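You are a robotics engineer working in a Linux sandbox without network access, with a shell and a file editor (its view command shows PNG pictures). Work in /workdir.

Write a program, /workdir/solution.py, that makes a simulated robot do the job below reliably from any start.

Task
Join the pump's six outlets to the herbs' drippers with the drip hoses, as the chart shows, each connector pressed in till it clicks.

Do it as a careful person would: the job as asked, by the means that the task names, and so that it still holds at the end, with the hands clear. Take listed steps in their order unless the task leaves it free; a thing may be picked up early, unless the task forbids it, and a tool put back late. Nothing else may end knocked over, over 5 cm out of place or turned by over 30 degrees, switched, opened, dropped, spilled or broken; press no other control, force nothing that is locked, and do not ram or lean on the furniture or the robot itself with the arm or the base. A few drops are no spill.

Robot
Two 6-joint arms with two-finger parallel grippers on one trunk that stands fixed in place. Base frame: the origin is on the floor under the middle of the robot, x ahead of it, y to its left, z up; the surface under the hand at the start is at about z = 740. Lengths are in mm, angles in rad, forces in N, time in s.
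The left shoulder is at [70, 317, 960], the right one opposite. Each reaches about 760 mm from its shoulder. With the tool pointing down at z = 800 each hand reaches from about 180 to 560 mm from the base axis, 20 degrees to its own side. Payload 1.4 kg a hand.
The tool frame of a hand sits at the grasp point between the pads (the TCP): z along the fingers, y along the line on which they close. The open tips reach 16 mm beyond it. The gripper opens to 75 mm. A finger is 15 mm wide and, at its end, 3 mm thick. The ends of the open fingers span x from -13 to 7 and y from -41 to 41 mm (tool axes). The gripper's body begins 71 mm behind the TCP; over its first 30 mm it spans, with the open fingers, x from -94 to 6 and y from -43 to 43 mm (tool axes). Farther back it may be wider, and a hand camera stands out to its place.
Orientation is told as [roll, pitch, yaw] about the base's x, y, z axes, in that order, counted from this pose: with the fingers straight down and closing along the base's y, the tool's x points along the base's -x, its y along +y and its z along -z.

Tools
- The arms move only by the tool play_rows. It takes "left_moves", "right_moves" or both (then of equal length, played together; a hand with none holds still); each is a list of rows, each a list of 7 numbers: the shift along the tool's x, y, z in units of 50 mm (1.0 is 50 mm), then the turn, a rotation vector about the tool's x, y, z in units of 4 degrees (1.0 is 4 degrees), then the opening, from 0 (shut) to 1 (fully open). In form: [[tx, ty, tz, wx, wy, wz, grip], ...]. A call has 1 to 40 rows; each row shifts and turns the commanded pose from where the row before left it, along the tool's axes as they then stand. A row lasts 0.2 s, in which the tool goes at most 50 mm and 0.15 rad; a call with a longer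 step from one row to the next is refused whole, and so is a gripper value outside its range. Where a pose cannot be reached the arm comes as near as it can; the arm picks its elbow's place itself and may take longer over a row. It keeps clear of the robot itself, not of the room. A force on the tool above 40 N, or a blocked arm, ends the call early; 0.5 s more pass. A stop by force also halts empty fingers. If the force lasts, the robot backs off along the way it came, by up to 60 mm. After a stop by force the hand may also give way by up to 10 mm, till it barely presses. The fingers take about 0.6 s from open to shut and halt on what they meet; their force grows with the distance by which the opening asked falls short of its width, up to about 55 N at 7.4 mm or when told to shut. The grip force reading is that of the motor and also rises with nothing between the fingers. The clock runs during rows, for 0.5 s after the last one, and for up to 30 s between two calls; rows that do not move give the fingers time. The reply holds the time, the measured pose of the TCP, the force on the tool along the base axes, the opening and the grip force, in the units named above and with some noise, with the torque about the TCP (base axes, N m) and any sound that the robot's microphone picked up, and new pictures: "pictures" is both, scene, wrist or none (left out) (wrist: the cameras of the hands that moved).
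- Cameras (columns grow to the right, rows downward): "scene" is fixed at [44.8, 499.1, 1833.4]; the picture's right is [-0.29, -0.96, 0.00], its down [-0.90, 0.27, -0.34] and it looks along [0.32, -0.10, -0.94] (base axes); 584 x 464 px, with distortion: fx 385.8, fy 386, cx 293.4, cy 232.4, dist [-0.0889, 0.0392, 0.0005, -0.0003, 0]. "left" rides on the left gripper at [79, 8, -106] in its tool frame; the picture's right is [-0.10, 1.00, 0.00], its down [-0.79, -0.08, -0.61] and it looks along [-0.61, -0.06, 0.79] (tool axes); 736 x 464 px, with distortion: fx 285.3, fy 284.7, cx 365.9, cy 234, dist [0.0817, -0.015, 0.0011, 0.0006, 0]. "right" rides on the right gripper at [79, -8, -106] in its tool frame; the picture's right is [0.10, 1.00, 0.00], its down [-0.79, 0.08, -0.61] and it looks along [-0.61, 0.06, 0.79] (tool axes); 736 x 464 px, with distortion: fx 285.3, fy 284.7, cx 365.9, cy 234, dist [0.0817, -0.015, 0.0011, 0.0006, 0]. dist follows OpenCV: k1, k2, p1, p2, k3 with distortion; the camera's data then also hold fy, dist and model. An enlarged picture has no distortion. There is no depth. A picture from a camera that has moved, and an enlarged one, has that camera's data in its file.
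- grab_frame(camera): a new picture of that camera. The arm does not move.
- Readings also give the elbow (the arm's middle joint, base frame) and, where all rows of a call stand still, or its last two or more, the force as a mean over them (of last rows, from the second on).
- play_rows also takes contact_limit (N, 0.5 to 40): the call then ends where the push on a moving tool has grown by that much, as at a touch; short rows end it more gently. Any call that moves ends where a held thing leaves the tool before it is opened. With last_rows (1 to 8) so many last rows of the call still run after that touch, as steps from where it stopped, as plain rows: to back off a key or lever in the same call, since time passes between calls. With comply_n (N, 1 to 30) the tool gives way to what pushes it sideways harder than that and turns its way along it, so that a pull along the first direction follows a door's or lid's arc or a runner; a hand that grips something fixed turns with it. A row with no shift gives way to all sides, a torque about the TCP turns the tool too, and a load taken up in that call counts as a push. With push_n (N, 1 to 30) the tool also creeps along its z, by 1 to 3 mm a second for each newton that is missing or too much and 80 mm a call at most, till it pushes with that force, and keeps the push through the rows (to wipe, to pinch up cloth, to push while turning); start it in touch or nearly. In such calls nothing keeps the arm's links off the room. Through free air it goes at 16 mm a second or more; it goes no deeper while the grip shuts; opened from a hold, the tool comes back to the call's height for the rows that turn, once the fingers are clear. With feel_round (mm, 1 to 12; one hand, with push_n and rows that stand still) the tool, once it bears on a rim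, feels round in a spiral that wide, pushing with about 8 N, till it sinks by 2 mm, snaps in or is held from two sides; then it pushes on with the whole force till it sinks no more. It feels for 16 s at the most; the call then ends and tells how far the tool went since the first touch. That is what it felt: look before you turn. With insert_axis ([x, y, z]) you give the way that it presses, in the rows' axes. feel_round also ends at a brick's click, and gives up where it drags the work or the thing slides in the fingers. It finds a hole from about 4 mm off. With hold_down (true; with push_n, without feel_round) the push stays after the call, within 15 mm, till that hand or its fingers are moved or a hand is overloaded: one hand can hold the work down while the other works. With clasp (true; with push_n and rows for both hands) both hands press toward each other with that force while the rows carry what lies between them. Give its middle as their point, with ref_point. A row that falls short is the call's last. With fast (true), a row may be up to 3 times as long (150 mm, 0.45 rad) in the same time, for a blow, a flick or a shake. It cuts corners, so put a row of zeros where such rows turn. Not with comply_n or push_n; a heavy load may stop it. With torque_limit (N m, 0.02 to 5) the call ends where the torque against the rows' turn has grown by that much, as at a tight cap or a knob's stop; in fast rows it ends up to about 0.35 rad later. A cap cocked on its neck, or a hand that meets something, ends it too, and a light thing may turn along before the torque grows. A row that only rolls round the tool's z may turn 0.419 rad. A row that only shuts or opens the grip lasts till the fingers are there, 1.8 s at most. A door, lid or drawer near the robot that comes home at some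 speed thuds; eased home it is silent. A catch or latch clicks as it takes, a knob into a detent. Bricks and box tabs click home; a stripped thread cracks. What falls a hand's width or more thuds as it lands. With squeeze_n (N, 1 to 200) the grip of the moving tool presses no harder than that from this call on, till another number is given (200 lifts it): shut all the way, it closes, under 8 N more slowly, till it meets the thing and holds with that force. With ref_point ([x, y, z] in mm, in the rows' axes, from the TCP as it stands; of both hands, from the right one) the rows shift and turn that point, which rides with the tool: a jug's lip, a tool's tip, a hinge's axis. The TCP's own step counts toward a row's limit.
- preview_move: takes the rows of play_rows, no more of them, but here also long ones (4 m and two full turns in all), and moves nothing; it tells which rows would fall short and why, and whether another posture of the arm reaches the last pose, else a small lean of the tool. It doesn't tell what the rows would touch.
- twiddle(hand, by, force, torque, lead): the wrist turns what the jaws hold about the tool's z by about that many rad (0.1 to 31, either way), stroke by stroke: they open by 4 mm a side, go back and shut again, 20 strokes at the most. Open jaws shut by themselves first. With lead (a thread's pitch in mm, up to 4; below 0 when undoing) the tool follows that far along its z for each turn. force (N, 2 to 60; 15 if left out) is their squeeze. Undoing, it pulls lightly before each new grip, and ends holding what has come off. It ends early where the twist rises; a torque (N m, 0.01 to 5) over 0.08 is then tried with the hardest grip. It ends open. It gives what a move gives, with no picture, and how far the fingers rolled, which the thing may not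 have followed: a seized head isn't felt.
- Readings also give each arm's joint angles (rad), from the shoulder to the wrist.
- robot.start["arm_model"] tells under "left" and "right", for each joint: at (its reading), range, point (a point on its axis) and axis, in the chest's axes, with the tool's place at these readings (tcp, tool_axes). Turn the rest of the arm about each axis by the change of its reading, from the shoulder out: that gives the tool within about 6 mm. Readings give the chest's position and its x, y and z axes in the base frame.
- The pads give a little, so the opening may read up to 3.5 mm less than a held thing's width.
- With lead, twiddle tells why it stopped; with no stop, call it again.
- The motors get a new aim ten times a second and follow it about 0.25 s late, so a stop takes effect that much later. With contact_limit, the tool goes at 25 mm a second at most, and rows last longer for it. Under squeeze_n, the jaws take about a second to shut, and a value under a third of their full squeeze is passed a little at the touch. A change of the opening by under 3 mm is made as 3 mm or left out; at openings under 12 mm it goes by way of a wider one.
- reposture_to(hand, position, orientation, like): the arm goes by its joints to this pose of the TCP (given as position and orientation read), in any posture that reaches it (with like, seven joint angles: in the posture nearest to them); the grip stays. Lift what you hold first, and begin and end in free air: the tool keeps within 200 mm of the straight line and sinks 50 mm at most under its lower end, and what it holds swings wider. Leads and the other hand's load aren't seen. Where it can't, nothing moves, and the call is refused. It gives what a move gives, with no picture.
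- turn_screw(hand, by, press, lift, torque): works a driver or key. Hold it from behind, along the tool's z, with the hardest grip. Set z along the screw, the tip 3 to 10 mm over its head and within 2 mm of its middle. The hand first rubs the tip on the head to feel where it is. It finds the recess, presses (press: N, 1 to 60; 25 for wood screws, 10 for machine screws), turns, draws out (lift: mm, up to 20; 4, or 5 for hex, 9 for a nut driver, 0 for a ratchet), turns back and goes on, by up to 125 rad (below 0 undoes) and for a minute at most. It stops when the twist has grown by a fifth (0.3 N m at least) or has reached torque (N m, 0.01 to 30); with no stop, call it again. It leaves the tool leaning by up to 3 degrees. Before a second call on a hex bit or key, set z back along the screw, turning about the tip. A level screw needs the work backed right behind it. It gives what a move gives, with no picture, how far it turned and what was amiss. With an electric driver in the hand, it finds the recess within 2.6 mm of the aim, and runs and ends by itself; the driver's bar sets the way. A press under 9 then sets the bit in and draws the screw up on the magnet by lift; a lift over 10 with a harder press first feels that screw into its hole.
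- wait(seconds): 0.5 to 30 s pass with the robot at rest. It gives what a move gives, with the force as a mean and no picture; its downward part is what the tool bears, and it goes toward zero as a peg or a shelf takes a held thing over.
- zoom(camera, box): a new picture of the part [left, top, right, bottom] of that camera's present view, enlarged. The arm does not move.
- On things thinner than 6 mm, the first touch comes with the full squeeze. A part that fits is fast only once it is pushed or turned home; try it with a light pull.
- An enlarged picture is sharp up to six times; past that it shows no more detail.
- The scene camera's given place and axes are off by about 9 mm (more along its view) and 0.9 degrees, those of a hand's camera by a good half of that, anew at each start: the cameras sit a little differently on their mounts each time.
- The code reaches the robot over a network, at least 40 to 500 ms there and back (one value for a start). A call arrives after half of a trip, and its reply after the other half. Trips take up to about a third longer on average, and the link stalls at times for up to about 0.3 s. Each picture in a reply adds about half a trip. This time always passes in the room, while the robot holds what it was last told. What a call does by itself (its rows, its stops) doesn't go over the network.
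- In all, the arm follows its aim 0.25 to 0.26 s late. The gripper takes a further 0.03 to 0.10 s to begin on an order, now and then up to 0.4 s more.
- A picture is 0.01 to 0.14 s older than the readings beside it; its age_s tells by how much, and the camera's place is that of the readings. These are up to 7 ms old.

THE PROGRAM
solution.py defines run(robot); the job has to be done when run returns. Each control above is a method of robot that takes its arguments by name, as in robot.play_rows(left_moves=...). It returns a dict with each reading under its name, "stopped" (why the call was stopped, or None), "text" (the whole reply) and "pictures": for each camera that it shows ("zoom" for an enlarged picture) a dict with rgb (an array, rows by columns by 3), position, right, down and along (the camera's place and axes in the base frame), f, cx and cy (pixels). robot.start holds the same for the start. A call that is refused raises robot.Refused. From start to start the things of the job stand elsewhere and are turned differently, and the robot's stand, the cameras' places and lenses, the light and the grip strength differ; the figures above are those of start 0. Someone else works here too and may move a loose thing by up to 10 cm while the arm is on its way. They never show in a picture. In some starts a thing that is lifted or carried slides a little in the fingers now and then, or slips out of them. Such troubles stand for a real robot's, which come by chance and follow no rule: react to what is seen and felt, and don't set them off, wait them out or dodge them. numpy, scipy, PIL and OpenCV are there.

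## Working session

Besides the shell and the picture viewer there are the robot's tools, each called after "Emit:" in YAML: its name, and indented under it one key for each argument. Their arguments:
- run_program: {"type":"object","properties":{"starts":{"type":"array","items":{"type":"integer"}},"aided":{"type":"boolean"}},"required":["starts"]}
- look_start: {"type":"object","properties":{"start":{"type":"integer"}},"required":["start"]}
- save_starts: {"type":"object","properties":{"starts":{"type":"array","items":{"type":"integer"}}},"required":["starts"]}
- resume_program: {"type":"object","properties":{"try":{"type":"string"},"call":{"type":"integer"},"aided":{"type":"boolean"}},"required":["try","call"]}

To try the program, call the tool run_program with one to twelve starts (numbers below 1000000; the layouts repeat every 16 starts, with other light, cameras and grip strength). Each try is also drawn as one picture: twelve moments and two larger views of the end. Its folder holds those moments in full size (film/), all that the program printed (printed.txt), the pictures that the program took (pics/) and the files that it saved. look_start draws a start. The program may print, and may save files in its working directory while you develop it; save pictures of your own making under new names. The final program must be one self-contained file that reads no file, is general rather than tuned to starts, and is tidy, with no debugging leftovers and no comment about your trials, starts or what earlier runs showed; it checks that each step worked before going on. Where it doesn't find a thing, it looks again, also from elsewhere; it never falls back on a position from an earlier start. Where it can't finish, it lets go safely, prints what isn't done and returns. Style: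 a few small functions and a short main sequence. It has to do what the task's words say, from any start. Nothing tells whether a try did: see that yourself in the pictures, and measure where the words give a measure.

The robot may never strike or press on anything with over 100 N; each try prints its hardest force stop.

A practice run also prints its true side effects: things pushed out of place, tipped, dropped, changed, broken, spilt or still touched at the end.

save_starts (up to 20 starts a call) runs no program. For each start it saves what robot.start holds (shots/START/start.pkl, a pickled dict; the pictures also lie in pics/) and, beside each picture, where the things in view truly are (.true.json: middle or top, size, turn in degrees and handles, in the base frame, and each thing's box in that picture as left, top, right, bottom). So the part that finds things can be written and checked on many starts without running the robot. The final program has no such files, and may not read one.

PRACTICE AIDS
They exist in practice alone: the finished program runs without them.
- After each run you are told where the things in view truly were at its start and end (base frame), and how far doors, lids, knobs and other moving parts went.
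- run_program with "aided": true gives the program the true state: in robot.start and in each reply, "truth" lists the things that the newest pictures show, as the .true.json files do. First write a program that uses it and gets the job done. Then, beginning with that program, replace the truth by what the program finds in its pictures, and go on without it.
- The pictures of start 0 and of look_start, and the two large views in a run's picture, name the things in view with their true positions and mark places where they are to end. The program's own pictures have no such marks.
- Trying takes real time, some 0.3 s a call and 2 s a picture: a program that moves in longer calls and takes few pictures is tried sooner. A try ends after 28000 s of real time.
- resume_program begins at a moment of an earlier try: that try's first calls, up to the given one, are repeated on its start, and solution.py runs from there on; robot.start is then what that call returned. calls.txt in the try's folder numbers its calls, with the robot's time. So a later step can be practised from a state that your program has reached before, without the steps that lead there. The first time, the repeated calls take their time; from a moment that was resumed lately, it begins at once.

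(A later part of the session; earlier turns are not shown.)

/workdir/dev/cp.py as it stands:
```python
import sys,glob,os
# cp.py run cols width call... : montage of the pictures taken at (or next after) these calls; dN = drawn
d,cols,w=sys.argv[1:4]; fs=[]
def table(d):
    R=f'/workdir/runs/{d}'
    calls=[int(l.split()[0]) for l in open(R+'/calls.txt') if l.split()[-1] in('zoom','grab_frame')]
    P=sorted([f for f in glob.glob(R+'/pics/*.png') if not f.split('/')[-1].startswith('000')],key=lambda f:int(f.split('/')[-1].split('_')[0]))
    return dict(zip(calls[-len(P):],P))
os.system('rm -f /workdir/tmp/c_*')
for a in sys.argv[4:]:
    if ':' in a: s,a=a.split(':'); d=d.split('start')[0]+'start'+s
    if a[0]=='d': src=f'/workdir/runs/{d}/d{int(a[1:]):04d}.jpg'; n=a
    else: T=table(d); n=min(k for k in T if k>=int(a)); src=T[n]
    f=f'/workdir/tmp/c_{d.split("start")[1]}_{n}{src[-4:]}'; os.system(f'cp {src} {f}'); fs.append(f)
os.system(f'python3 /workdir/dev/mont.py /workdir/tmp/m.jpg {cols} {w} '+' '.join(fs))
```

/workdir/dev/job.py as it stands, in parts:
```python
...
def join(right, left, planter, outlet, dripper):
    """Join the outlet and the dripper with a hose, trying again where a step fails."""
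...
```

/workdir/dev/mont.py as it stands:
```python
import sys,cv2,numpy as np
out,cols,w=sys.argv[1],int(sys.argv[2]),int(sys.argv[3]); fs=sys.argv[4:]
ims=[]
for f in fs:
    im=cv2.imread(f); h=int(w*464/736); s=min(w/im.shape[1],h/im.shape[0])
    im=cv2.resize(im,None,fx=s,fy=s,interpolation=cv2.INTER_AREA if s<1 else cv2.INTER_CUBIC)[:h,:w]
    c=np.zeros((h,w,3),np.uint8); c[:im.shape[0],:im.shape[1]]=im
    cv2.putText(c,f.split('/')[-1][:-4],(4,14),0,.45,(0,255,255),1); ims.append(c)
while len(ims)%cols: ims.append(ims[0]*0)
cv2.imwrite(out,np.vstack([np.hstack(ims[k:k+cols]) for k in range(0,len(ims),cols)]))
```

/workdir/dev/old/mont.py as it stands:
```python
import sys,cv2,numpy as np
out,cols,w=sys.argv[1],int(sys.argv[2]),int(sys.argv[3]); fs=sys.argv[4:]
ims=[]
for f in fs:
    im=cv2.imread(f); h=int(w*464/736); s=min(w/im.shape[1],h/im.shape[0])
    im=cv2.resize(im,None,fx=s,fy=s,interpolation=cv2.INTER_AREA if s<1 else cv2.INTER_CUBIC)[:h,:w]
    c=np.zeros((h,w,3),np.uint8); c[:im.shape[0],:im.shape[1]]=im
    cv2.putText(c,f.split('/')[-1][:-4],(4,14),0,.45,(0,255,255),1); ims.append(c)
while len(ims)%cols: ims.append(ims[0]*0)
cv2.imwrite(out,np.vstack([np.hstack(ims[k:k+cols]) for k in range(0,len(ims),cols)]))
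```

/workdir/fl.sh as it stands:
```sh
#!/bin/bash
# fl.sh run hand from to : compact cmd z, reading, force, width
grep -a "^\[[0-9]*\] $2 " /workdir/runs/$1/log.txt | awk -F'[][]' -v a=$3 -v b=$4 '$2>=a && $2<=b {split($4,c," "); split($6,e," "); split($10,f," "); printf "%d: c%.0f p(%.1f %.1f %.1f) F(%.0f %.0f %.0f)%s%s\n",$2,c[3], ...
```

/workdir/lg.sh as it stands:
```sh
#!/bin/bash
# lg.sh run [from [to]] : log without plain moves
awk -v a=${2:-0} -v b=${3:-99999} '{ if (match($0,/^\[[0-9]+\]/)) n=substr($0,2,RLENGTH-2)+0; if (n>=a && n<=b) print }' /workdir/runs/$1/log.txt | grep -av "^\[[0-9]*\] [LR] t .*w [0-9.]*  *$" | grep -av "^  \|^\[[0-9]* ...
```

```bash
cd /workdir && sed -i 's/| grep -av "^  /| grep -av "^\\[[0-9]*\\]    truth" | grep -av "^  /' lg.sh && W=260 ./lg.sh 042_start39 990 1016; ./fl.sh 042_start39 R 960 1016; ./fl.sh 042_start39 L 1000 1008; W=200 ./lg.sh 042_start37 765 815
```

```text
[990] poke to 20 7.5 [ 0.5 -0.4 16.1] snap
[991] poke rest 2.1 [-1.9 1.4 3.9]
[996] fit [251.9 38.73 925.17] [-0.28 -0.62 -0.73] moved [-8.34 -4.35 -4.45] 0.81
[998] fit [253.09 38.46 927.62] [-0.27 -0.6 -0.75] moved [ 1.19 -0.27 2.45] 0.85
[1002] fit [255.11 38.87 927.07] [-0.26 -0.62 -0.74] moved [ 2.02 0.41 -0.55] 0.84
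[1005] fit [255.24 39.33 927.42] [-0.26 -0.61 -0.75] moved [0.13 0.46 0.35] 0.85
[1005] clasp rear (([ 3.17, 0.59, 23.97]), ([ 0.31, -0. , 0.95]))
[1008] R t 1571.4 5 cmd [227.1 -49.1 917.3] err [ 8.1 20.5 -1.4] [ 0.1 0.1 -0.2] F [ 0.1 2.2 -1. ] w 21.7 ['right hand: row 4 (row 4: joint 3 at its end (1 is at the shoulder); short by 5.0 mm and 0.0 rad)']
[1008] TROUBLE the right hand fell short advance>hand_over>route>play
[1011] R t 1574.2 4 cmd [218.1 -75.1 962.3] err [ 15.4 41.7 -40.2] [-0.4 0. 0.2] F [ 0.7 0.4 -1.8] w 25.6 ['right hand: row 1 (row 1: joint 3 at its end (1 is at the shoulder); short by 9.0 mm and 0.0 rad)']
[1011] TROUBLE the right hand fell short recover>withdraw>line>route>play
960: c757 p(350.8 -125.5 756.3) F(-1 -0 -0) w 8.0 	961: c754 p(351.5 -117.4 754.7) F(-2 -3 6) w 8.0 	962: c754 p(351.9 -117.2 754.7) F(-1 -2 4) w 3.4 
963: c794 p(351.6 -117.7 793.0) F(1 0 -2) w 3.2 	965: c930 p(352.1 -118.5 928.8) F(0 -0 -2) w 3.2 	966: c928 p(254.4 26.3 927.7) F(-1 -1 2) w 3.2 
1007: c928 p(254.3 26.9 928.4) F(-0 -1 -1) w 21.7 	1008: c917 p(235.2 -28.6 915.9) F(0 2 -1) w 21.7 'right hand out of reach, approached as far as the arm can: row 4 (row 4: joint 3 at its end (1 is at the shoulder); short by 5.0 mm and 0.0 rad)'	1010: c916 p(234.4 -29.4 915.2) F(0 1 2) w 25.6 
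1011: c962 p(233.5 -33.4 922.1) F(1 0 -2) w 25.6 'right hand out of reach, approached as far as the arm can: row 1 (row 1: joint 3 at its end (1 is at the shoulder); short by 9.0 mm and 0.0 rad)'	1013: c922 p(233.8 -33.5 922.3) F(0 1 -1) w 25.6 	1014: c969 p(217.7 -79.6 967.9) F(-0 1 -1) w 25.6 
1015: c1060 p(327.2 -346.2 1059.8) F(-0 1 -2) w 25.6 	1016: c1060 p(327.4 -346.6 1059.6) F(-1 -0 -1) w 25.6 	
1000: c948 p(259.1 49.6 949.2) F(-2 -0 -1) w 35.5 	1001: c948 p(258.9 50.8 948.6) F(0 -0 1) w 35.5 	1003: c947 p(260.8 50.8 948.8) F(-1 0 0) w 35.5 
1004: c947 p(260.9 50.7 948.0) F(1 0 1) w 35.5 	1006: c947 p(261.0 50.4 947.9) F(-1 1 -0) w 12.5 	
[769] fit [ 325.86 -131.94 748.41] [-0.77 -0.61 -0.19] moved [-0.16 1.14 0.6 ] 0.92
[772] clasp pin (([-4.73, -0.3 , 17.92]), ([ 0.93, 0. , -0.36]))
[777] meeting (75, 40, 170) 0.18
[780] held (([ 5.12, 1.43, 23.43]), ([0.31, 0.01, 0.95])) 0.47131525875492397
[780] socket [401.06 227.39 823.02] [ 3.86 -2.45 0.47] 0.3850043788739447
[782] held (([ 5.1 , 1.33, 23.21]), ([ 0.31, -0. , 0.95])) 0.5169815278597018
[782] socket [401.06 227.39 823.02] [-5.54 3.72 -0.67] 0.4517416230051643
[785] held (([ 5.02, 1.41, 23.13]), ([ 0.31, -0.01, 0.95])) 0.31687516802152477
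[785] socket [401.06 227.39 823.02] [-0.54 3.33 -0.04] 0.4449005097218362
[788] held (([ 4.96, 1.43, 23.72]), ([ 0.31, -0. , 0.95])) 0.47701275753856226
[788] socket [401.06 227.39 823.02] [-4.14 1.96 -0.51] 0.41263989478009383
[788] TROUBLE a socket is not to be seen advance>plug_first_end>plug_in>find_hole>hover
[789] meeting (75, 40, 170) 0.18
[792] held (([ 4.84, 1.41, 24. ]), ([0.32, 0. , 0.95])) 0.5158133165733318
[792] socket [401.06 227.39 823.02] [-2.31 3.1 -0.27] 0.43773653789160316
[794] held (([ 4.64, 1.46, 24.13]), ([ 0.31, -0. , 0.95])) 0.4912230333473064
[794] socket [401.06 227.39 823.02] [-1.1 0.13 -0.14] 0.4001526390730848
[797] held (([ 4.46, 1.26, 24.58]), ([ 0.31, -0. , 0.95])) 0.4798714494646829
[797] socket [401.06 227.39 823.02] [-4.55 3.4 -0.55] 0.4358538695931283
[800] held (([ 4.45, 1.32, 24.8 ]), ([0.31, 0. , 0.95])) 0.4966436637828917
[800] socket [401.06 227.39 823.02] [-0.53 -0.98 -0.07] 0.4452745299309581
[800] TROUBLE a socket is not to be seen advance>plug_first_end>plug_in>find_hole>hover
[801] meeting (75, 40, 170) 0.18
[804] held (([ 4.51, 1.17, 24.82]), ([0.32, 0. , 0.95])) 0.5121753058226481
[804] socket [401.06 227.39 823.02] [-1.56 3.55 -0.17] 0.4480308849707878
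[806] held (([ 4.63, 1.1 , 24.93]), ([0.31, 0. , 0.95])) 0.4734669792426774
[806] socket [401.06 227.39 823.02] [ 1.85 -1.98 0.22] 0.4595637309688947
[809] held (([ 3.93, 1.56, 24.86]), ([ 0.31, -0. , 0.95])) 0.4863476469131945
[809] socket [401.06 227.39 823.02] [ 1.09 -0.36 0.13] 0.4465377092497678
[812] held (([ 4.24, 1.44, 25.14]), ([0.31, 0. , 0.95])) 0.49733868527288283
[812] socket [401.06 227.39 823.02] [-0.92 0.8 -0.11] 0.43517928796156224
[812] TROUBLE a socket is not to be seen advance>plug_first_end>plug_in>find_hole>hover
[814] R t 1148.9 2 cmd [352. 45.4 931.4] err [ 0.2 -0.6 -0.8] [ 0. 0.3 -0.3] F [-0.1 0.8 1.5] w 26.0 ['heard: thud']
```

```bash
cd /workdir && python3 dev/cp.py 042_start37 3 560 d780 d782 d785 d788 d794 d812 813 888 904; grep -a "survey" runs/042_start37/log.txt | cut -c1-150
```

```text
[18] survey 1 50.0 [-10.     1.46   1.49] [ 2.67 -5.71 -1.39] [0 1 2 3 6 7 8 9]
[20] survey 0 -2.5806414675983396 [-0.01  2.26 -1.31] [ 3.17 -5.96 -1.7 ] [ 0  1  2  3  4  5  7  9 10 11]
[22] survey 4 49.87873091674269 [  5.13 -11.59   7.95] [ 1.   -6.26 -1.38] [ 2  3  4  5  7  8 10]
[24] survey 2 -37.596092567285574 [ 1.02  6.88 -0.86] [ 1.91 -6.8  -1.51] [ 0  1  2  3  5  7  9 10]
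[26] survey 5 -1.0216688253613795 [ 2.35 -8.72  4.08] [ 0.51 -6.57 -1.23] [ 1  2  3  4  5  7  8 10]
[28] survey 3 -50.0 [ 0.07  3.79 -1.47] [ 1.1  -6.81 -1.79] [ 1  2  3  4  8 10 11]
[30] survey 6 -20 [-7.56 12.87 -6.21] [ 3.31 -6.13 -1.76] [ 0  1  2  3  6  7  8  9 10 11]
[32] survey 7 -20 [ 1.67 -1.27  3.69] [ 2.94 -6.49 -1.53] [ 0  1  2  3  4  5  6  7  8  9 10 11]
[34] survey 8 -20 [ 3.18 -3.54  2.94] [ 2.21 -6.83 -1.41] [ 2  3  4  5  6  7  8  9 10 11]
[36] survey 9 -20 [ 2.57 -4.22  2.28] [ 1.38 -6.99 -1.37] [ 3  4  5  7  8  9 10 11]
[38] survey 10 -20 [ 2.   -4.34  1.45] [ 0.5  -7.2  -1.32] [ 5  8  9 10 11]
[40] survey 11 -20 [ 1.4  -4.06  0.96] [-0.2  -7.18 -1.24] [ 9 10 11]
```

View /workdir/tmp/m.jpg

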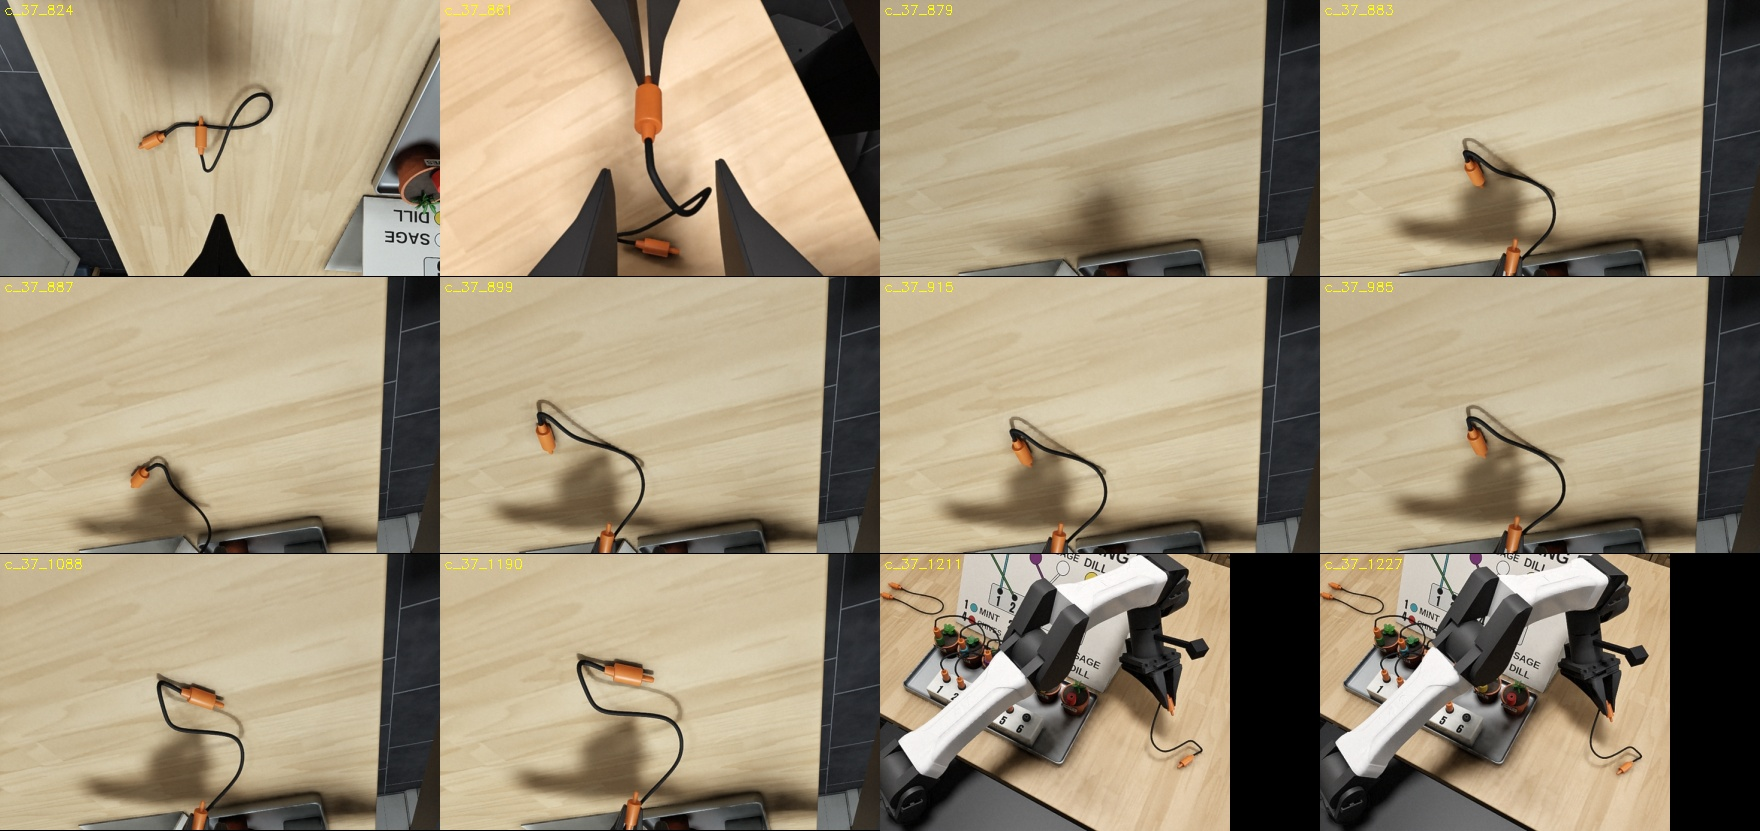

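```bash
cd /workdir; W=170 ./lg.sh 042_start37 813 925 | grep -v "fit \["; python3 dev/cp.py 042_start37 4 440 818 855 878 882 886 898 914 984 1087 1189 1211 1227
```

```text
[814] R t 1148.9 2 cmd [352. 45.4 931.4] err [ 0.2 -0.6 -0.8] [ 0. 0.3 -0.3] F [-0.1 0.8 1.5] w 26.0 ['heard: thud']
[824] lying (([ 413.42, -160.41, 745.65]), ([ 0.51, -0.86, -0.04])) 0.0
[824] lying (([376.95, -86.94, 759.44]), ([-1. , 0.02, -0.09])) 0.00050671434
[833] clasp waist (([11.84, 0.33, 10.83]), ([ 0.95, -0.01, 0.32]))
[842] lying (([ 340.16, -128.84, 746.54]), ([-0.57, -0.82, -0.01])) 0.0030771524
[842] lying (([383.99, -63.94, 750.71]), ([-0.82, 0.57, 0.03])) 0.34634006
[842] option (([ 340.16, -128.84, 746.54]), ([-0.57, -0.82, -0.01]), -32) 0.2692285
[854] clasp pin (([-4.18, -0.96, 18.1 ]), ([ 0.88, 0. , -0.47]))
[856] option (([383.99, -63.94, 750.71]), ([-0.82, 0.57, 0.03]), -32) -3.1634007
[856] meeting (65, 50, 170) 0.16
[872] clasp rear (([ 5.16, 0.29, 23.04]), ([ 0.31, -0. , 0.95]))
[879] landing (([ 319.6 , -155.68, 740. ]), 55) 0.34616130479430285 True
[887] TROUBLE the second end does not lie free advance>take_second_end
[895] landing (([ 349.6 , -155.68, 740. ]), 55) 0.3490206545987663 False
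[903] TROUBLE the second end does not lie free advance>take_second_end
[911] landing (([ 334.6 , -155.68, 740. ]), 55) 0.3426316675919964 True
[919] TROUBLE the second end does not lie free advance>take_second_end
```

View /workdir/tmp/m.jpg

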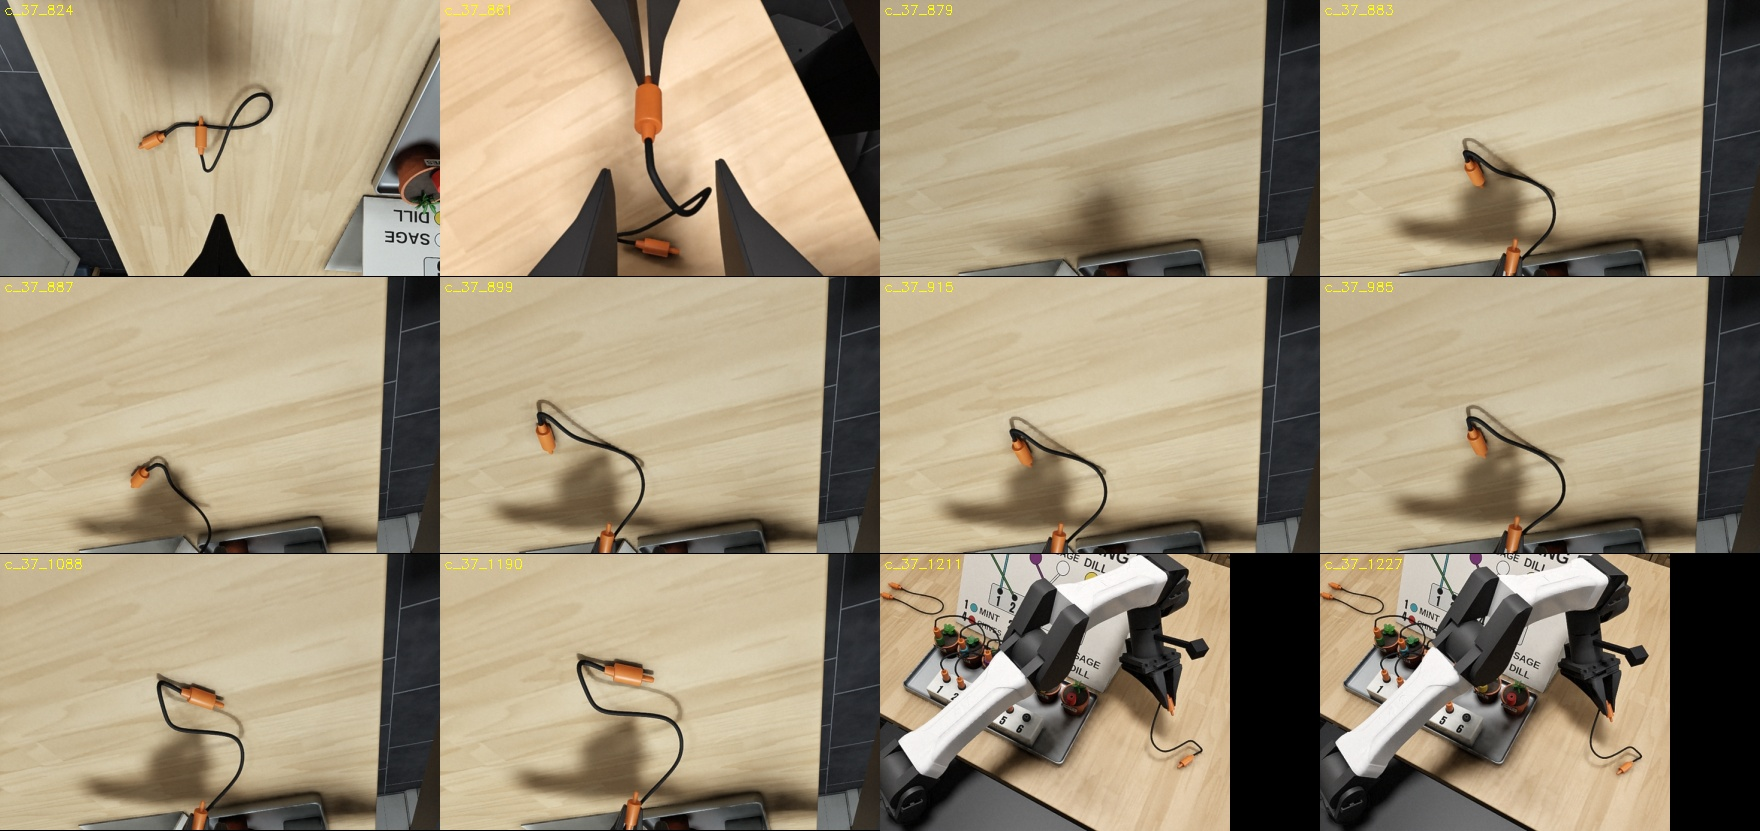

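```bash
cd /workdir && python3 dev/cp.py 042_start47 5 380 272 288 304 1001 1195 1211 1227 1318 1335 1351 1460 32:225 430 42:425 43:845 37:668 690 720 748 752; for s in 47 32 42 43; do grep -a -B4 "does not lie free" runs/042_start$s/log.txt | grep -a seen | sed 's/array//g; s/  */ /g' | cut -c1-150; done
```

```text
[274] seen (([310.27, 28.89, 735.19]), ([-0.84, 0.54, 0.02])) 0.0 []
[288] seen (([250.53, -83.8 , 739.03]), ([-0.93, -0.35, 0.06])) 0.025458867 []
[290] seen (([257.81, -82.89, 740.49]), ([-0.88, -0.47, 0.08])) 0.010320187 []
[306] seen (([329.36, 57.01, 735.4 ]), ([-0.74, 0.67, 0.02])) 0.0 [(97, 0)]
[1001] seen (([308.05, 9.6 , 735.35]), ([-0.86, 0.52, 0.03])) 0.0005678966 []
[1003] seen (([305.03, 5.73, 735.8 ]), ([-1. , 0.07, 0.05])) 8.7851404e-05 []
[1195] seen (([262.34, 18.08, 740.56]), ([-0.74, 0.67, 0.05])) 0.003414439 []
[1197] seen (([257.48, 14.56, 740.99]), ([-0.87, 0.49, 0.03])) 0.019248087 [(59, 1)]
[1211] seen (([214.58, -68.85, 743.74]), ([-1. , 0.03, 0. ])) 0.0424738 []
[1213] seen (([231.01, -65.6 , 739.67]), ([-0.97, -0.26, 0.04])) 0.02576713 []
[1227] seen (([272.84, 29.16, 739.67]), ([-0.7 , 0.72, 0.05])) 0.003574454 []
[1229] seen (([266.86, 25.89, 740.2 ]), ([-0.84, 0.54, 0.04])) 0.00038278112 []
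[1318] seen (([279.81, 39.36, 739.82]), ([-0.56, 0.83, 0.03])) 0.0038246736 []
[1320] seen (([276.59, 42.42, 738.67]), ([-0.74, 0.67, -0.01])) 0.008360787 []
[1353] seen (([289.81, 43.83, 738.63]), ([-0.56, 0.83, -0.01])) 0.0039093876 []
[1460] seen (([ 267.62, -155.64, 737.5 ]), ([-0.84, -0.54, 0.06])) 0.0022088354 []
[1462] seen (([ 295.67, -141.69, 734.36]), ([-0.78, -0.63, 0.01])) 0.0 []
[225] seen (([ 256.68, -103.1 , 745.21]), ([-0.81, -0.59, 0.02])) 0.0014636671 [(233, 0)]
[227] seen (([269.8 , -92.45, 742.99]), ([-0.73, -0.68, 0.06])) 0.0 [(220, 0), (220, 0)]
[430] seen (([ 323.3 , -175.69, 734.19]), ([-0.93, -0.37, 0.07])) 0.0 []
[432] seen (([ 386.46, -119.71, 729.41]), ([ 0.85, 0.53, -0.06])) 0.0 []
[425] seen (([278.18, -72.1 , 755.15]), ([-0.99, -0.17, -0.02])) 0.004832612 []
[427] seen (([296.86, -68.3 , 756.45]), ([-0.84, -0.54, -0.03])) 0.0012965926 []
```

View /workdir/tmp/m.jpg

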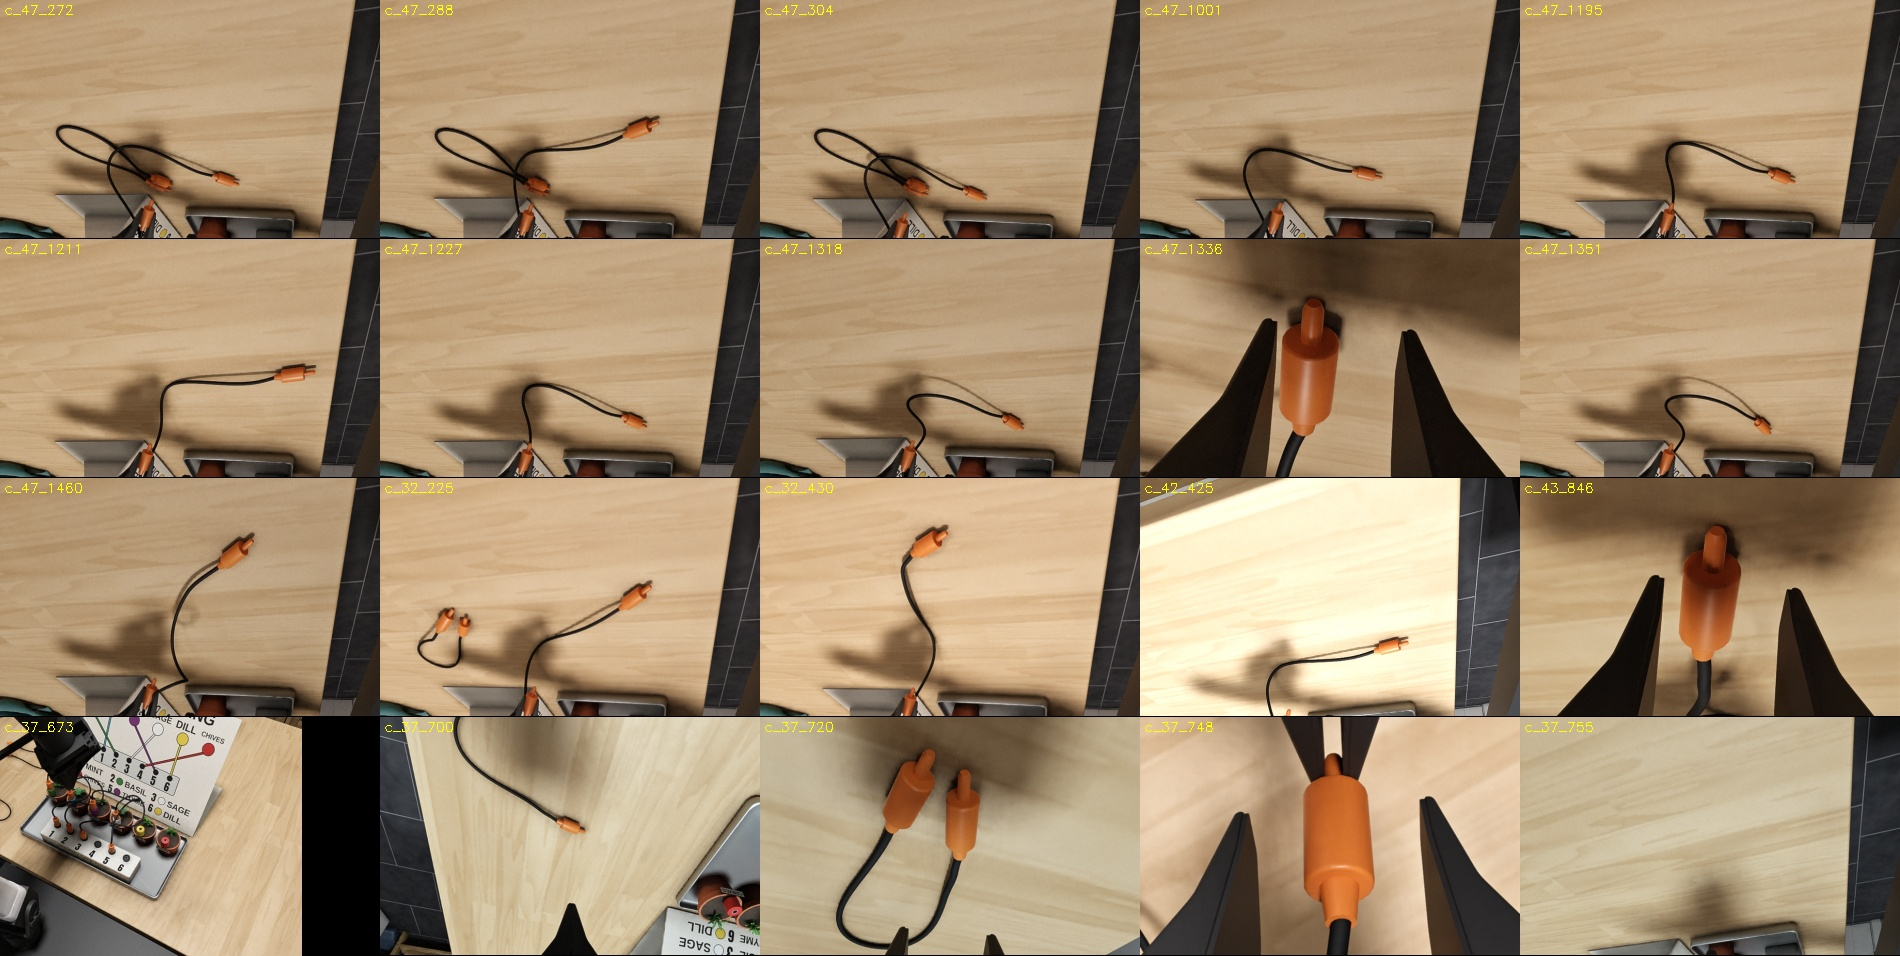

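```bash
cd /workdir && W=170 ./lg.sh 042_start36 950 1030 | grep -v "fit \["; ./fl.sh 042_start36 L 958 1029; W=170 ./lg.sh 042_start38 725 805 | grep -v "fit \["; ./fl.sh 042_start38 L 735 804
```

```text
[950] poke to 8 5.0 [-1.3 0.7 13.2] 
[951] held (([ 4.09, -1.21, 23.04]), ([0.31, 0.01, 0.95])) 0.5020380019222596
[951] poke missed [ 2.11 0.34 -1.34] [ 2.25 0.8 -2.06] [-2.29 -0.29 0. ] 0.9598711727222714
[955] poke from [ 0.28 -0.02 1.54] [ 0.3 0.7 -0.4]
[958] poke to 8 7.5 [-2.7 -1.5 15.1] 
[959] held (([ 3.96, -1.24, 22.49]), ([0.3 , 0.01, 0.95])) 0.49752737277162784
[959] poke missed [ 1.93 0.52 -2.33] [ 1.36 1.18 -2.36] [-1.79 -0.08 0. ] 0.9643093158646879
[963] poke from [-0.1 0.06 1.66] [ 0.3 -0.3 0.8]
[967] poke to 8 10.0 [-2. 0.6 10.1] 
[970] poke to 18 15.0 [-0.2 2.2 19.6] 
[972] poke rest 8.4 [ 1.3 -0.3 -1.7]
[972] regrip above mouth 2.947590365992823
[977] clasp rear (([ 5.5 , -3.89, 24.18]), ([ 0.32, -0.02, 0.95]))
[981] poke to 20 7.5 [-0.5 1.8 21. ] 
[983] poke rest 0.5 [0.7 0.8 0. ]
[983] regrip above mouth 0.9272002779546754
[988] clasp rear (([ 4.9 , -5.55, 24.28]), ([ 0.32, -0.04, 0.95]))
[992] poke to 23 7.5 [-0.7 4.3 24.3] 
[994] poke rest -0.6 [3.2 1. 0.8]
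[994] regrip above mouth 0.1540028521325968
[999] clasp rear (([ 4.07, -6.13, 23.97]), ([ 0.31, -0.05, 0.95]))
[1005] poke to 26 10.5 [-3.1 3.1 31.8] 
[1007] poke rest 0.1 [4.6 4.3 2.3]
[1007] regrip above mouth -0.43379939665265105
[1012] clasp rear (([ 3.88, -5.26, 24.52]), ([ 0.31, -0.04, 0.95]))
[1019] poke to 29 11.0 [-2.9 1.8 34.1] 
[1021] poke rest -0.4 [3.5 2.7 0.3]
[1021] regrip above mouth -0.2139312893722595
[1026] clasp rear (([ 4.08, -5.11, 24.7 ]), ([ 0.31, -0.04, 0.95]))
[1027] NOCLICK 3
958: c824 p(301.3 333.5 826.7) F(-3 -2 15) w 12.7 	960: c837 p(300.1 333.0 835.6) F(0 -0 -1) w 12.7 	961: c835 p(299.7 332.8 835.2) F(1 -1 0) w 12.7 
962: c833 p(299.3 332.2 832.7) F(-1 0 2) w 12.7 	963: c831 p(300.1 332.9 830.8) F(0 -0 1) w 12.7 	964: c828 p(301.6 333.1 828.1) F(-0 0 2) w 12.7 
965: c826 p(301.5 333.1 826.9) F(-2 0 8) w 12.7 	966: c823 p(300.2 333.9 824.9) F(0 -1 8) w 12.7 	967: c821 p(299.8 333.6 822.4) F(-2 1 10) w 12.7 
969: c818 p(300.0 333.4 820.9) F(-3 1 16) w 12.7 	970: c815 p(299.5 333.0 819.8) F(-0 2 20) w 12.7 	971: c821 p(300.6 333.1 820.5) F(1 1 7) w 12.7 
972: c823 p(300.7 332.9 820.8) F(1 -0 -2) w 12.7 	973: c823 p(303.6 334.1 822.5) F(0 2 0) w 20.5 	974: c822 p(303.4 333.7 822.1) F(2 2 1) w 20.5 
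975: c822 p(303.3 333.6 822.1) F(2 2 1) w 20.5 	976: c822 p(303.1 333.4 822.4) F(2 2 2) w 20.5 	977: c821 p(302.6 333.6 822.6) F(1 2 1) w 20.5 
978: c821 p(300.2 331.7 821.9) F(2 1 0) w 12.7 	979: c819 p(299.9 332.1 821.1) F(-0 1 13) w 12.7 	980: c816 p(299.2 331.9 820.5) F(-1 2 20) w 12.7 
981: c813 p(297.9 331.9 818.5) F(-0 2 21) w 12.7 	982: c818 p(300.3 331.8 819.9) F(-3 0 12) w 12.7 	983: c821 p(300.3 331.8 820.9) F(1 1 0) w 12.7 
984: c821 p(302.1 334.3 821.4) F(2 1 2) w 20.5 	985: c820 p(303.1 333.5 821.1) F(1 4 2) w 20.5 	986: c820 p(303.0 333.5 820.9) F(0 2 2) w 20.5 
987: c819 p(302.3 333.1 820.5) F(1 2 4) w 20.5 	988: c819 p(300.8 332.7 820.5) F(2 4 3) w 20.5 	989: c819 p(299.5 331.4 820.2) F(2 4 6) w 12.7 
990: c816 p(299.0 331.5 819.3) F(-1 2 18) w 12.7 	991: c813 p(297.3 331.3 818.7) F(0 2 20) w 12.7 	992: c810 p(295.0 331.2 815.6) F(-1 4 24) w 12.7 
993: c816 p(299.0 331.7 819.5) F(1 3 16) w 12.7 	994: c819 p(299.2 331.5 820.1) F(3 1 1) w 12.7 	995: c819 p(300.6 333.3 820.3) F(2 2 1) w 20.5 
996: c819 p(302.1 333.9 820.2) F(-1 1 2) w 20.7 	997: c819 p(301.6 333.0 820.3) F(0 2 4) w 20.5 	998: c819 p(301.1 332.9 820.5) F(0 2 3) w 20.5 
999: c818 p(299.2 332.0 819.5) F(2 4 3) w 20.5 	1000: c818 p(298.5 331.7 819.4) F(1 4 -0) w 12.9 	1001: c815 p(298.5 331.8 818.7) F(-1 4 12) w 12.9 
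1002: c812 p(296.9 331.8 817.4) F(-1 3 19) w 12.9 	1003: c809 p(294.6 331.7 815.3) F(-0 4 22) w 12.9 	1004: c808 p(293.2 331.4 814.4) F(-1 5 24) w 12.9 
1005: c806 p(293.1 331.5 813.7) F(-3 3 32) w 12.9 	1006: c814 p(297.9 331.8 817.5) F(-4 4 20) w 12.9 	1007: c818 p(298.3 331.9 819.0) F(5 4 2) w 12.9 
1008: c818 p(298.6 331.9 819.3) F(0 4 3) w 20.5 	1009: c819 p(300.0 333.5 820.1) F(0 1 2) w 20.7 	1010: c819 p(299.7 333.4 819.5) F(1 1 2) w 20.7 
1011: c819 p(299.3 332.2 819.6) F(2 4 2) w 20.7 	1012: c819 p(297.5 331.6 819.8) F(3 5 1) w 20.5 	1013: c819 p(297.8 332.1 819.8) F(2 3 3) w 12.7 
1014: c816 p(297.8 332.0 819.3) F(-2 3 13) w 12.7 	1015: c813 p(296.4 332.4 818.2) F(0 2 22) w 12.7 	1016: c811 p(293.8 332.0 816.7) F(-0 2 22) w 12.7 
1017: c810 p(293.3 331.9 815.0) F(-0 4 25) w 12.7 	1018: c808 p(293.0 331.8 814.5) F(-1 3 30) w 12.7 	1019: c806 p(292.2 331.7 813.9) F(-3 2 34) w 12.7 
1020: c814 p(297.5 332.0 817.8) F(-4 3 22) w 12.7 	1021: c819 p(298.0 332.2 819.6) F(4 3 0) w 12.7 	1022: c819 p(298.1 332.3 820.1) F(3 3 -0) w 20.5 
1023: c819 p(299.4 333.9 818.9) F(-0 0 1) w 20.5 	1024: c819 p(299.2 333.5 819.2) F(-0 -0 0) w 20.5 	1025: c819 p(298.6 332.4 819.4) F(3 3 1) w 20.5 
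1026: c819 p(298.0 332.2 820.0) F(2 2 1) w 20.5 	1027: c819 p(298.5 332.4 819.9) F(-1 2 1) w 12.7 	1028: c819 p(298.4 332.5 820.0) F(2 3 -1) w 21.5 
1029: c869 p(290.7 328.1 867.8) F(0 -0 -0) w 21.9 		
[726] meeting (75, 40, 170) 0.18
[729] held (([ 1.08, 0.04, 23.21]), ([ 0.3 , -0.01, 0.95])) 0.5459322158588088
[729] socket [322.38 293.87 817.19] [-1.34 -0.6 -0.01] 0.6070253714954063
[731] held (([ 1.17, 0.32, 23.14]), ([0.29, 0. , 0.96])) 0.4904585635080657
[731] socket [322.38 293.87 817.19] [-1.07 -1.12 0. ] 0.5024477605553088
[734] held (([ 0.98, 0.22, 23.15]), ([0.28, 0.01, 0.96])) 0.521109158768148
[734] socket [322.38 293.87 817.19] [-0.41 -0.12 -0. ] 0.5092594177457794
[737] held (([ 1.32, 0.19, 22.68]), ([0.28, 0. , 0.96])) 0.4937762635156877
[737] socket [322.38 293.87 817.19] [-0.32 0.04 -0. ] 0.5278869931780568
[740] poke from [-0.2 0.38 1.57] [-0.2 -1. 0.4]
[742] poke to 8 5.0 [-1.6 -0.5 9.8] 
[745] poke to 18 10.0 [-0.5 1.1 22.5] 
[747] poke rest 1.1 [-0.8 0.5 -0.4]
[747] regrip above mouth 10.469932788799571
[751] clasp rear (([ 4.29, 0.56, 23.31]), ([0.31, 0. , 0.95]))
[760] poke to 20 20.0 [-4.5 0.9 26.7] 
[762] poke rest 7.3 [3.4 0. 0. ]
[762] regrip above mouth 2.474888168701986
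[764] clasp rear (([ 4.39, 0.76, 22.85]), ([0.31, 0. , 0.95]))
[771] poke to 23 12.0 [-0.9 0.5 24.1] 
[773] poke rest -0.7 [-0.9 -0.3 -7.2]
[773] regrip above mouth 1.254542950124986
[775] clasp rear (([ 4.71, 0.38, 24.11]), ([0.31, 0. , 0.95]))
[782] poke to 26 13.0 [-3.9 1.3 28. ] 
[784] poke rest -2.6 [-0.8 -0.9 0.4]
[784] regrip above mouth -0.03108318149509348
[788] clasp rear (([ 5.09, 0.39, 23.41]), ([ 0.31, -0. , 0.95]))
[796] poke to 29 14.5 [-0.7 0.3 33.7] 
[798] poke rest -0.5 [-1.5 -0.7 1.5]
[798] regrip above mouth -0.5145299149564698
[802] clasp rear (([ 4.68, -0.02, 23.54]), ([ 0.31, -0. , 0.95]))
[803] NOCLICK 10
735: c854 p(339.7 286.9 852.8) F(-2 -0 2) w 12.8 	736: c858 p(319.4 295.0 855.9) F(2 0 -1) w 12.8 	738: c856 p(316.4 295.4 853.6) F(1 -0 -0) w 12.8 
739: c854 p(317.0 296.1 852.4) F(1 -0 1) w 12.8 	740: c853 p(316.6 296.4 851.8) F(-0 -1 0) w 12.8 	741: c850 p(315.9 296.2 849.2) F(0 1 2) w 12.8 
742: c848 p(315.9 296.0 848.6) F(-2 -0 10) w 12.8 	744: c845 p(315.3 296.8 848.0) F(-2 1 16) w 12.8 	745: c843 p(314.6 296.1 847.5) F(-0 1 22) w 12.8 
746: c850 p(315.7 296.9 849.1) F(-4 -0 4) w 12.8 	747: c852 p(316.0 296.9 849.7) F(-1 0 -0) w 12.8 	748: c852 p(315.6 296.7 850.5) F(-0 0 0) w 20.8 
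749: c851 p(318.4 295.9 849.2) F(1 0 0) w 20.8 	750: c851 p(317.9 295.6 849.4) F(0 0 0) w 20.8 	751: c852 p(317.7 295.7 850.6) F(0 0 -1) w 20.8 
752: c852 p(317.5 295.7 851.3) F(0 -0 -0) w 12.7 	753: c850 p(317.1 295.9 849.5) F(0 0 1) w 12.7 	754: c847 p(317.1 296.0 847.0) F(-1 -0 3) w 12.7 
755: c845 p(317.3 295.1 845.5) F(-1 -0 6) w 12.7 	756: c842 p(316.7 295.3 844.6) F(1 0 10) w 12.7 	757: c840 p(316.8 296.0 842.8) F(-1 -1 13) w 12.7 
758: c837 p(316.3 295.7 841.3) F(-2 -1 20) w 12.7 	759: c835 p(315.3 295.6 839.8) F(-2 0 20) w 12.7 	760: c832 p(315.1 295.0 839.2) F(-4 1 27) w 12.7 
761: c841 p(317.8 295.5 842.4) F(0 -0 13) w 12.7 	762: c845 p(318.0 294.7 843.1) F(3 0 0) w 12.7 	763: c845 p(317.9 294.6 843.4) F(2 0 -2) w 20.6 
764: c843 p(318.2 294.4 842.2) F(1 0 -0) w 20.6 	765: c843 p(318.4 294.9 842.3) F(-2 1 0) w 12.7 	766: c841 p(318.3 294.3 841.9) F(-2 0 8) w 12.7 
767: c838 p(317.6 294.4 841.3) F(-3 1 12) w 12.7 	768: c836 p(317.2 294.4 839.9) F(-1 2 23) w 12.5 	769: c834 p(316.2 295.6 839.6) F(0 -0 22) w 12.5 
770: c833 p(316.0 296.0 837.7) F(-2 -0 22) w 12.5 	771: c831 p(314.9 295.4 837.2) F(-1 0 24) w 12.5 	772: c839 p(318.5 294.3 840.5) F(-5 1 16) w 12.5 
773: c844 p(319.1 294.3 841.5) F(-1 -0 -7) w 12.5 	774: c844 p(319.6 294.7 842.9) F(-0 -0 -1) w 20.6 	775: c842 p(319.2 294.7 842.3) F(-0 -0 -0) w 20.6 
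776: c842 p(319.4 294.7 842.1) F(1 0 1) w 12.8 	777: c840 p(319.0 294.4 841.3) F(-3 2 12) w 12.8 	778: c837 p(318.2 294.8 841.0) F(-1 -1 16) w 12.8 
779: c834 p(317.7 295.3 840.0) F(-3 0 20) w 12.8 	780: c832 p(315.8 295.7 837.3) F(-1 -1 24) w 12.8 	781: c830 p(314.3 294.9 836.3) F(-1 -0 25) w 12.8 
782: c829 p(314.3 294.8 835.9) F(-4 1 28) w 12.8 	783: c838 p(319.0 294.1 839.8) F(-6 -0 22) w 12.8 	784: c845 p(319.7 294.7 841.5) F(-1 -1 0) w 12.8 
785: c845 p(319.8 294.1 842.1) F(0 0 -1) w 20.8 	786: c841 p(320.1 293.9 839.9) F(-2 -0 -0) w 20.8 	787: c841 p(320.6 294.1 840.5) F(-2 -0 -2) w 20.8 
788: c842 p(320.3 294.5 841.0) F(1 -0 -1) w 20.8 	789: c842 p(320.3 294.6 841.0) F(-0 -0 -0) w 12.8 	790: c839 p(320.2 295.1 840.2) F(-2 -1 13) w 12.8 
791: c837 p(319.3 294.9 839.9) F(0 -1 14) w 12.8 	792: c834 p(318.8 294.6 839.0) F(-1 0 22) w 12.8 	793: c833 p(317.9 294.6 837.8) F(-1 0 20) w 12.8 
794: c830 p(316.6 295.0 836.1) F(-2 1 25) w 12.8 	795: c828 p(315.0 295.3 835.0) F(-2 -1 29) w 12.8 	796: c827 p(314.7 294.9 834.7) F(-1 0 34) w 12.8 
797: c837 p(320.5 294.1 839.8) F(-5 0 15) w 12.8 	798: c842 p(320.8 294.4 840.5) F(-2 -1 2) w 12.8 	799: c842 p(320.8 294.1 840.6) F(0 -0 -0) w 20.8 
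800: c841 p(321.7 293.8 840.2) F(0 1 -0) w 20.8 	801: c841 p(321.6 293.8 840.2) F(0 1 1) w 20.8 	802: c842 p(320.5 294.9 841.0) F(0 0 -1) w 20.8 
803: c842 p(320.5 294.6 841.0) F(0 -1 -0) w 12.9 	804: c842 p(320.5 294.4 841.0) F(-0 0 -0) w 21.9 	
```

```bash
cd /workdir; cat dev/res.py; cat > dev/t34.py <<'E'
import re,glob,sys,numpy as np
def nums(s): return [float(x) for x in re.findall(r'-?\d+\.\d*(?:e-?\d+)?',s)]
for d in sorted(glob.glob(f'/workdir/runs/{sys.argv[1]}_start*')):
    out=[]; cur=[]; prev=0; mx=0
    for l in open(d+'/log.txt',errors='ignore'):
        if re.match(r'\[\d+\] L t',l):
            F=nums(l.split(' F ')[1])[:3]
            if 'snap' in l: out.append('/'.join(cur+[f'{prev:.0f}>{F[2]:.0f}'])); cur=[]; mx=0
            prev=F[2]; mx=max(mx,prev)
        elif 'regrip' in l: cur.append(f'{mx:.0f}'); mx=0
        elif 'poke from' in l: mx=0
        elif 'NOCLICK' in l: out.append('/'.join(cur)+'X'); cur=[]
    print(d.split('start')[1],'  '.join(out))
E
python3 dev/t34.py 042; python3 dev/t34.py 039
```

```text
import sys,pickle,base64
# res.py RUN body.py : build solution.py that resumes with the state of RUN
st=base64.b64encode(open(f'/workdir/runs/{sys.argv[1]}/state.pkl','rb').read()).decode()
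open('/workdir/tmp/res_head.py','w').write(f'''

def revive(robot, lheld=None, rheld=None):
    import pickle, base64
    d = pickle.loads(base64.b64decode("{st}"))
    left, right = Arm(robot, 'left'), Arm(robot, 'right')
    planter = Planter.__new__(Planter); planter.__dict__ = d['planter']; planter.clicked = set()
    for h in (left, right): h.offset, h.tint = d[h.name]
    if lheld: left.held, left.part, left.g = (np.array(lheld[:3]), unit(lheld[3:])), 'rear', 0
    if rheld: right.held, right.part, right.g = (np.array(rheld[:3]), unit(rheld[3:])), 'pin', 0
    return right, left, planter
''')
import os; os.system(f'cd /workdir; ./mk.sh dev/job.py tmp/res_head.py {sys.argv[2]}')
32 16>19  19/10>12  19/24>6  6/18>20  20/23>8  8/17>16  24/17>19  14>14  20/14>15  14>17  20/18>22  23/13>14
33 21/15>15  17>14  20/15>16  18>19  18>20  16>18  19/21>21  17>17  21/16>15  19/14>14  22/14>13  24/19>19
36 22/15>15  19>24  22/17>17  14>20  24/14>18  14>13  21/14>18  18>18  23/15>18  17>21  24/20>23  20/21/24/32/34X
37 22/14>14  17>20  19/14>18  17>22  17>22  18>24  22/14>13  19>17
38 19/12>13  13>10  19/17>18  15>16  23/21>23  20/14>14  22/19>22  16>17  22/27/24/28/34X  18>17  19/22/14>14  21/16>19
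39 21>0  0/23>6  6/24>4  4/18>20  20/21>9  9/19/14>13  21/25/25/30/14>14  25>8  8/20/10>14  17>24  19/7>13  19/16>15
40 22/16>18  22/12>14  19/24>6  6/20/12>14  20/17>18  23>-3  0/23/13>14  21>1  1/22/16>22  13>18  24/19>17  20/19>23
42 25>0  0/21/22>-0  0/20/13>15  18>18  21/18>19  23/17>16  22/16>13  20/9>14
43 19/16>12  15>20  23/10>13  16>25  20/13>14  17>20  19>24  18>22  24/13>13  14>20  18>20  22/16>19
44 19/15>14  16>21  20/16>16  17>20  21/14>16  19/18>18  21/15>16  20/15>15  17>17  20/16>20  20/18>16  24/24>10
46 19/17>15  19>21  21/16>15  20/13>14  18>18  20/15>18  21/12>14  20/10>9  22/14>19  24/24/25/28/11>14  20/15>16  23/18>20
47 22/13>15  19>18  17>18  19>20  20/15>15  26/22/25/-0>13  16>15  16>15  19/5>12  18>17  22/14>15  20/13>14
16 15>15  14>16
18 16>19  12>14  9>13  19>20  14>15  16>16  14>15  19>22  25>-2  11>14
20 
22 
23 
24 13>14  25>0  18>22  14>12
25 14>15  15>16  17>18  19>19  8>11  16>17  18>25  22>3  14>15  26>8  18>20  13>17
26 19>19  17>20  15>13  18>20  11>14  16>18  14>14  18>19  18>16  17>20  19>19  X
27 
29 17>20  15>20  10>14  16>23  16>21  17>22  13>14  14>15  13>12  11>20  16>16  X
30 12>15  13>13  17>19  16>15  12>13  X  15>18  13>20  17>17  13>13
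31 17>16  16>20
```

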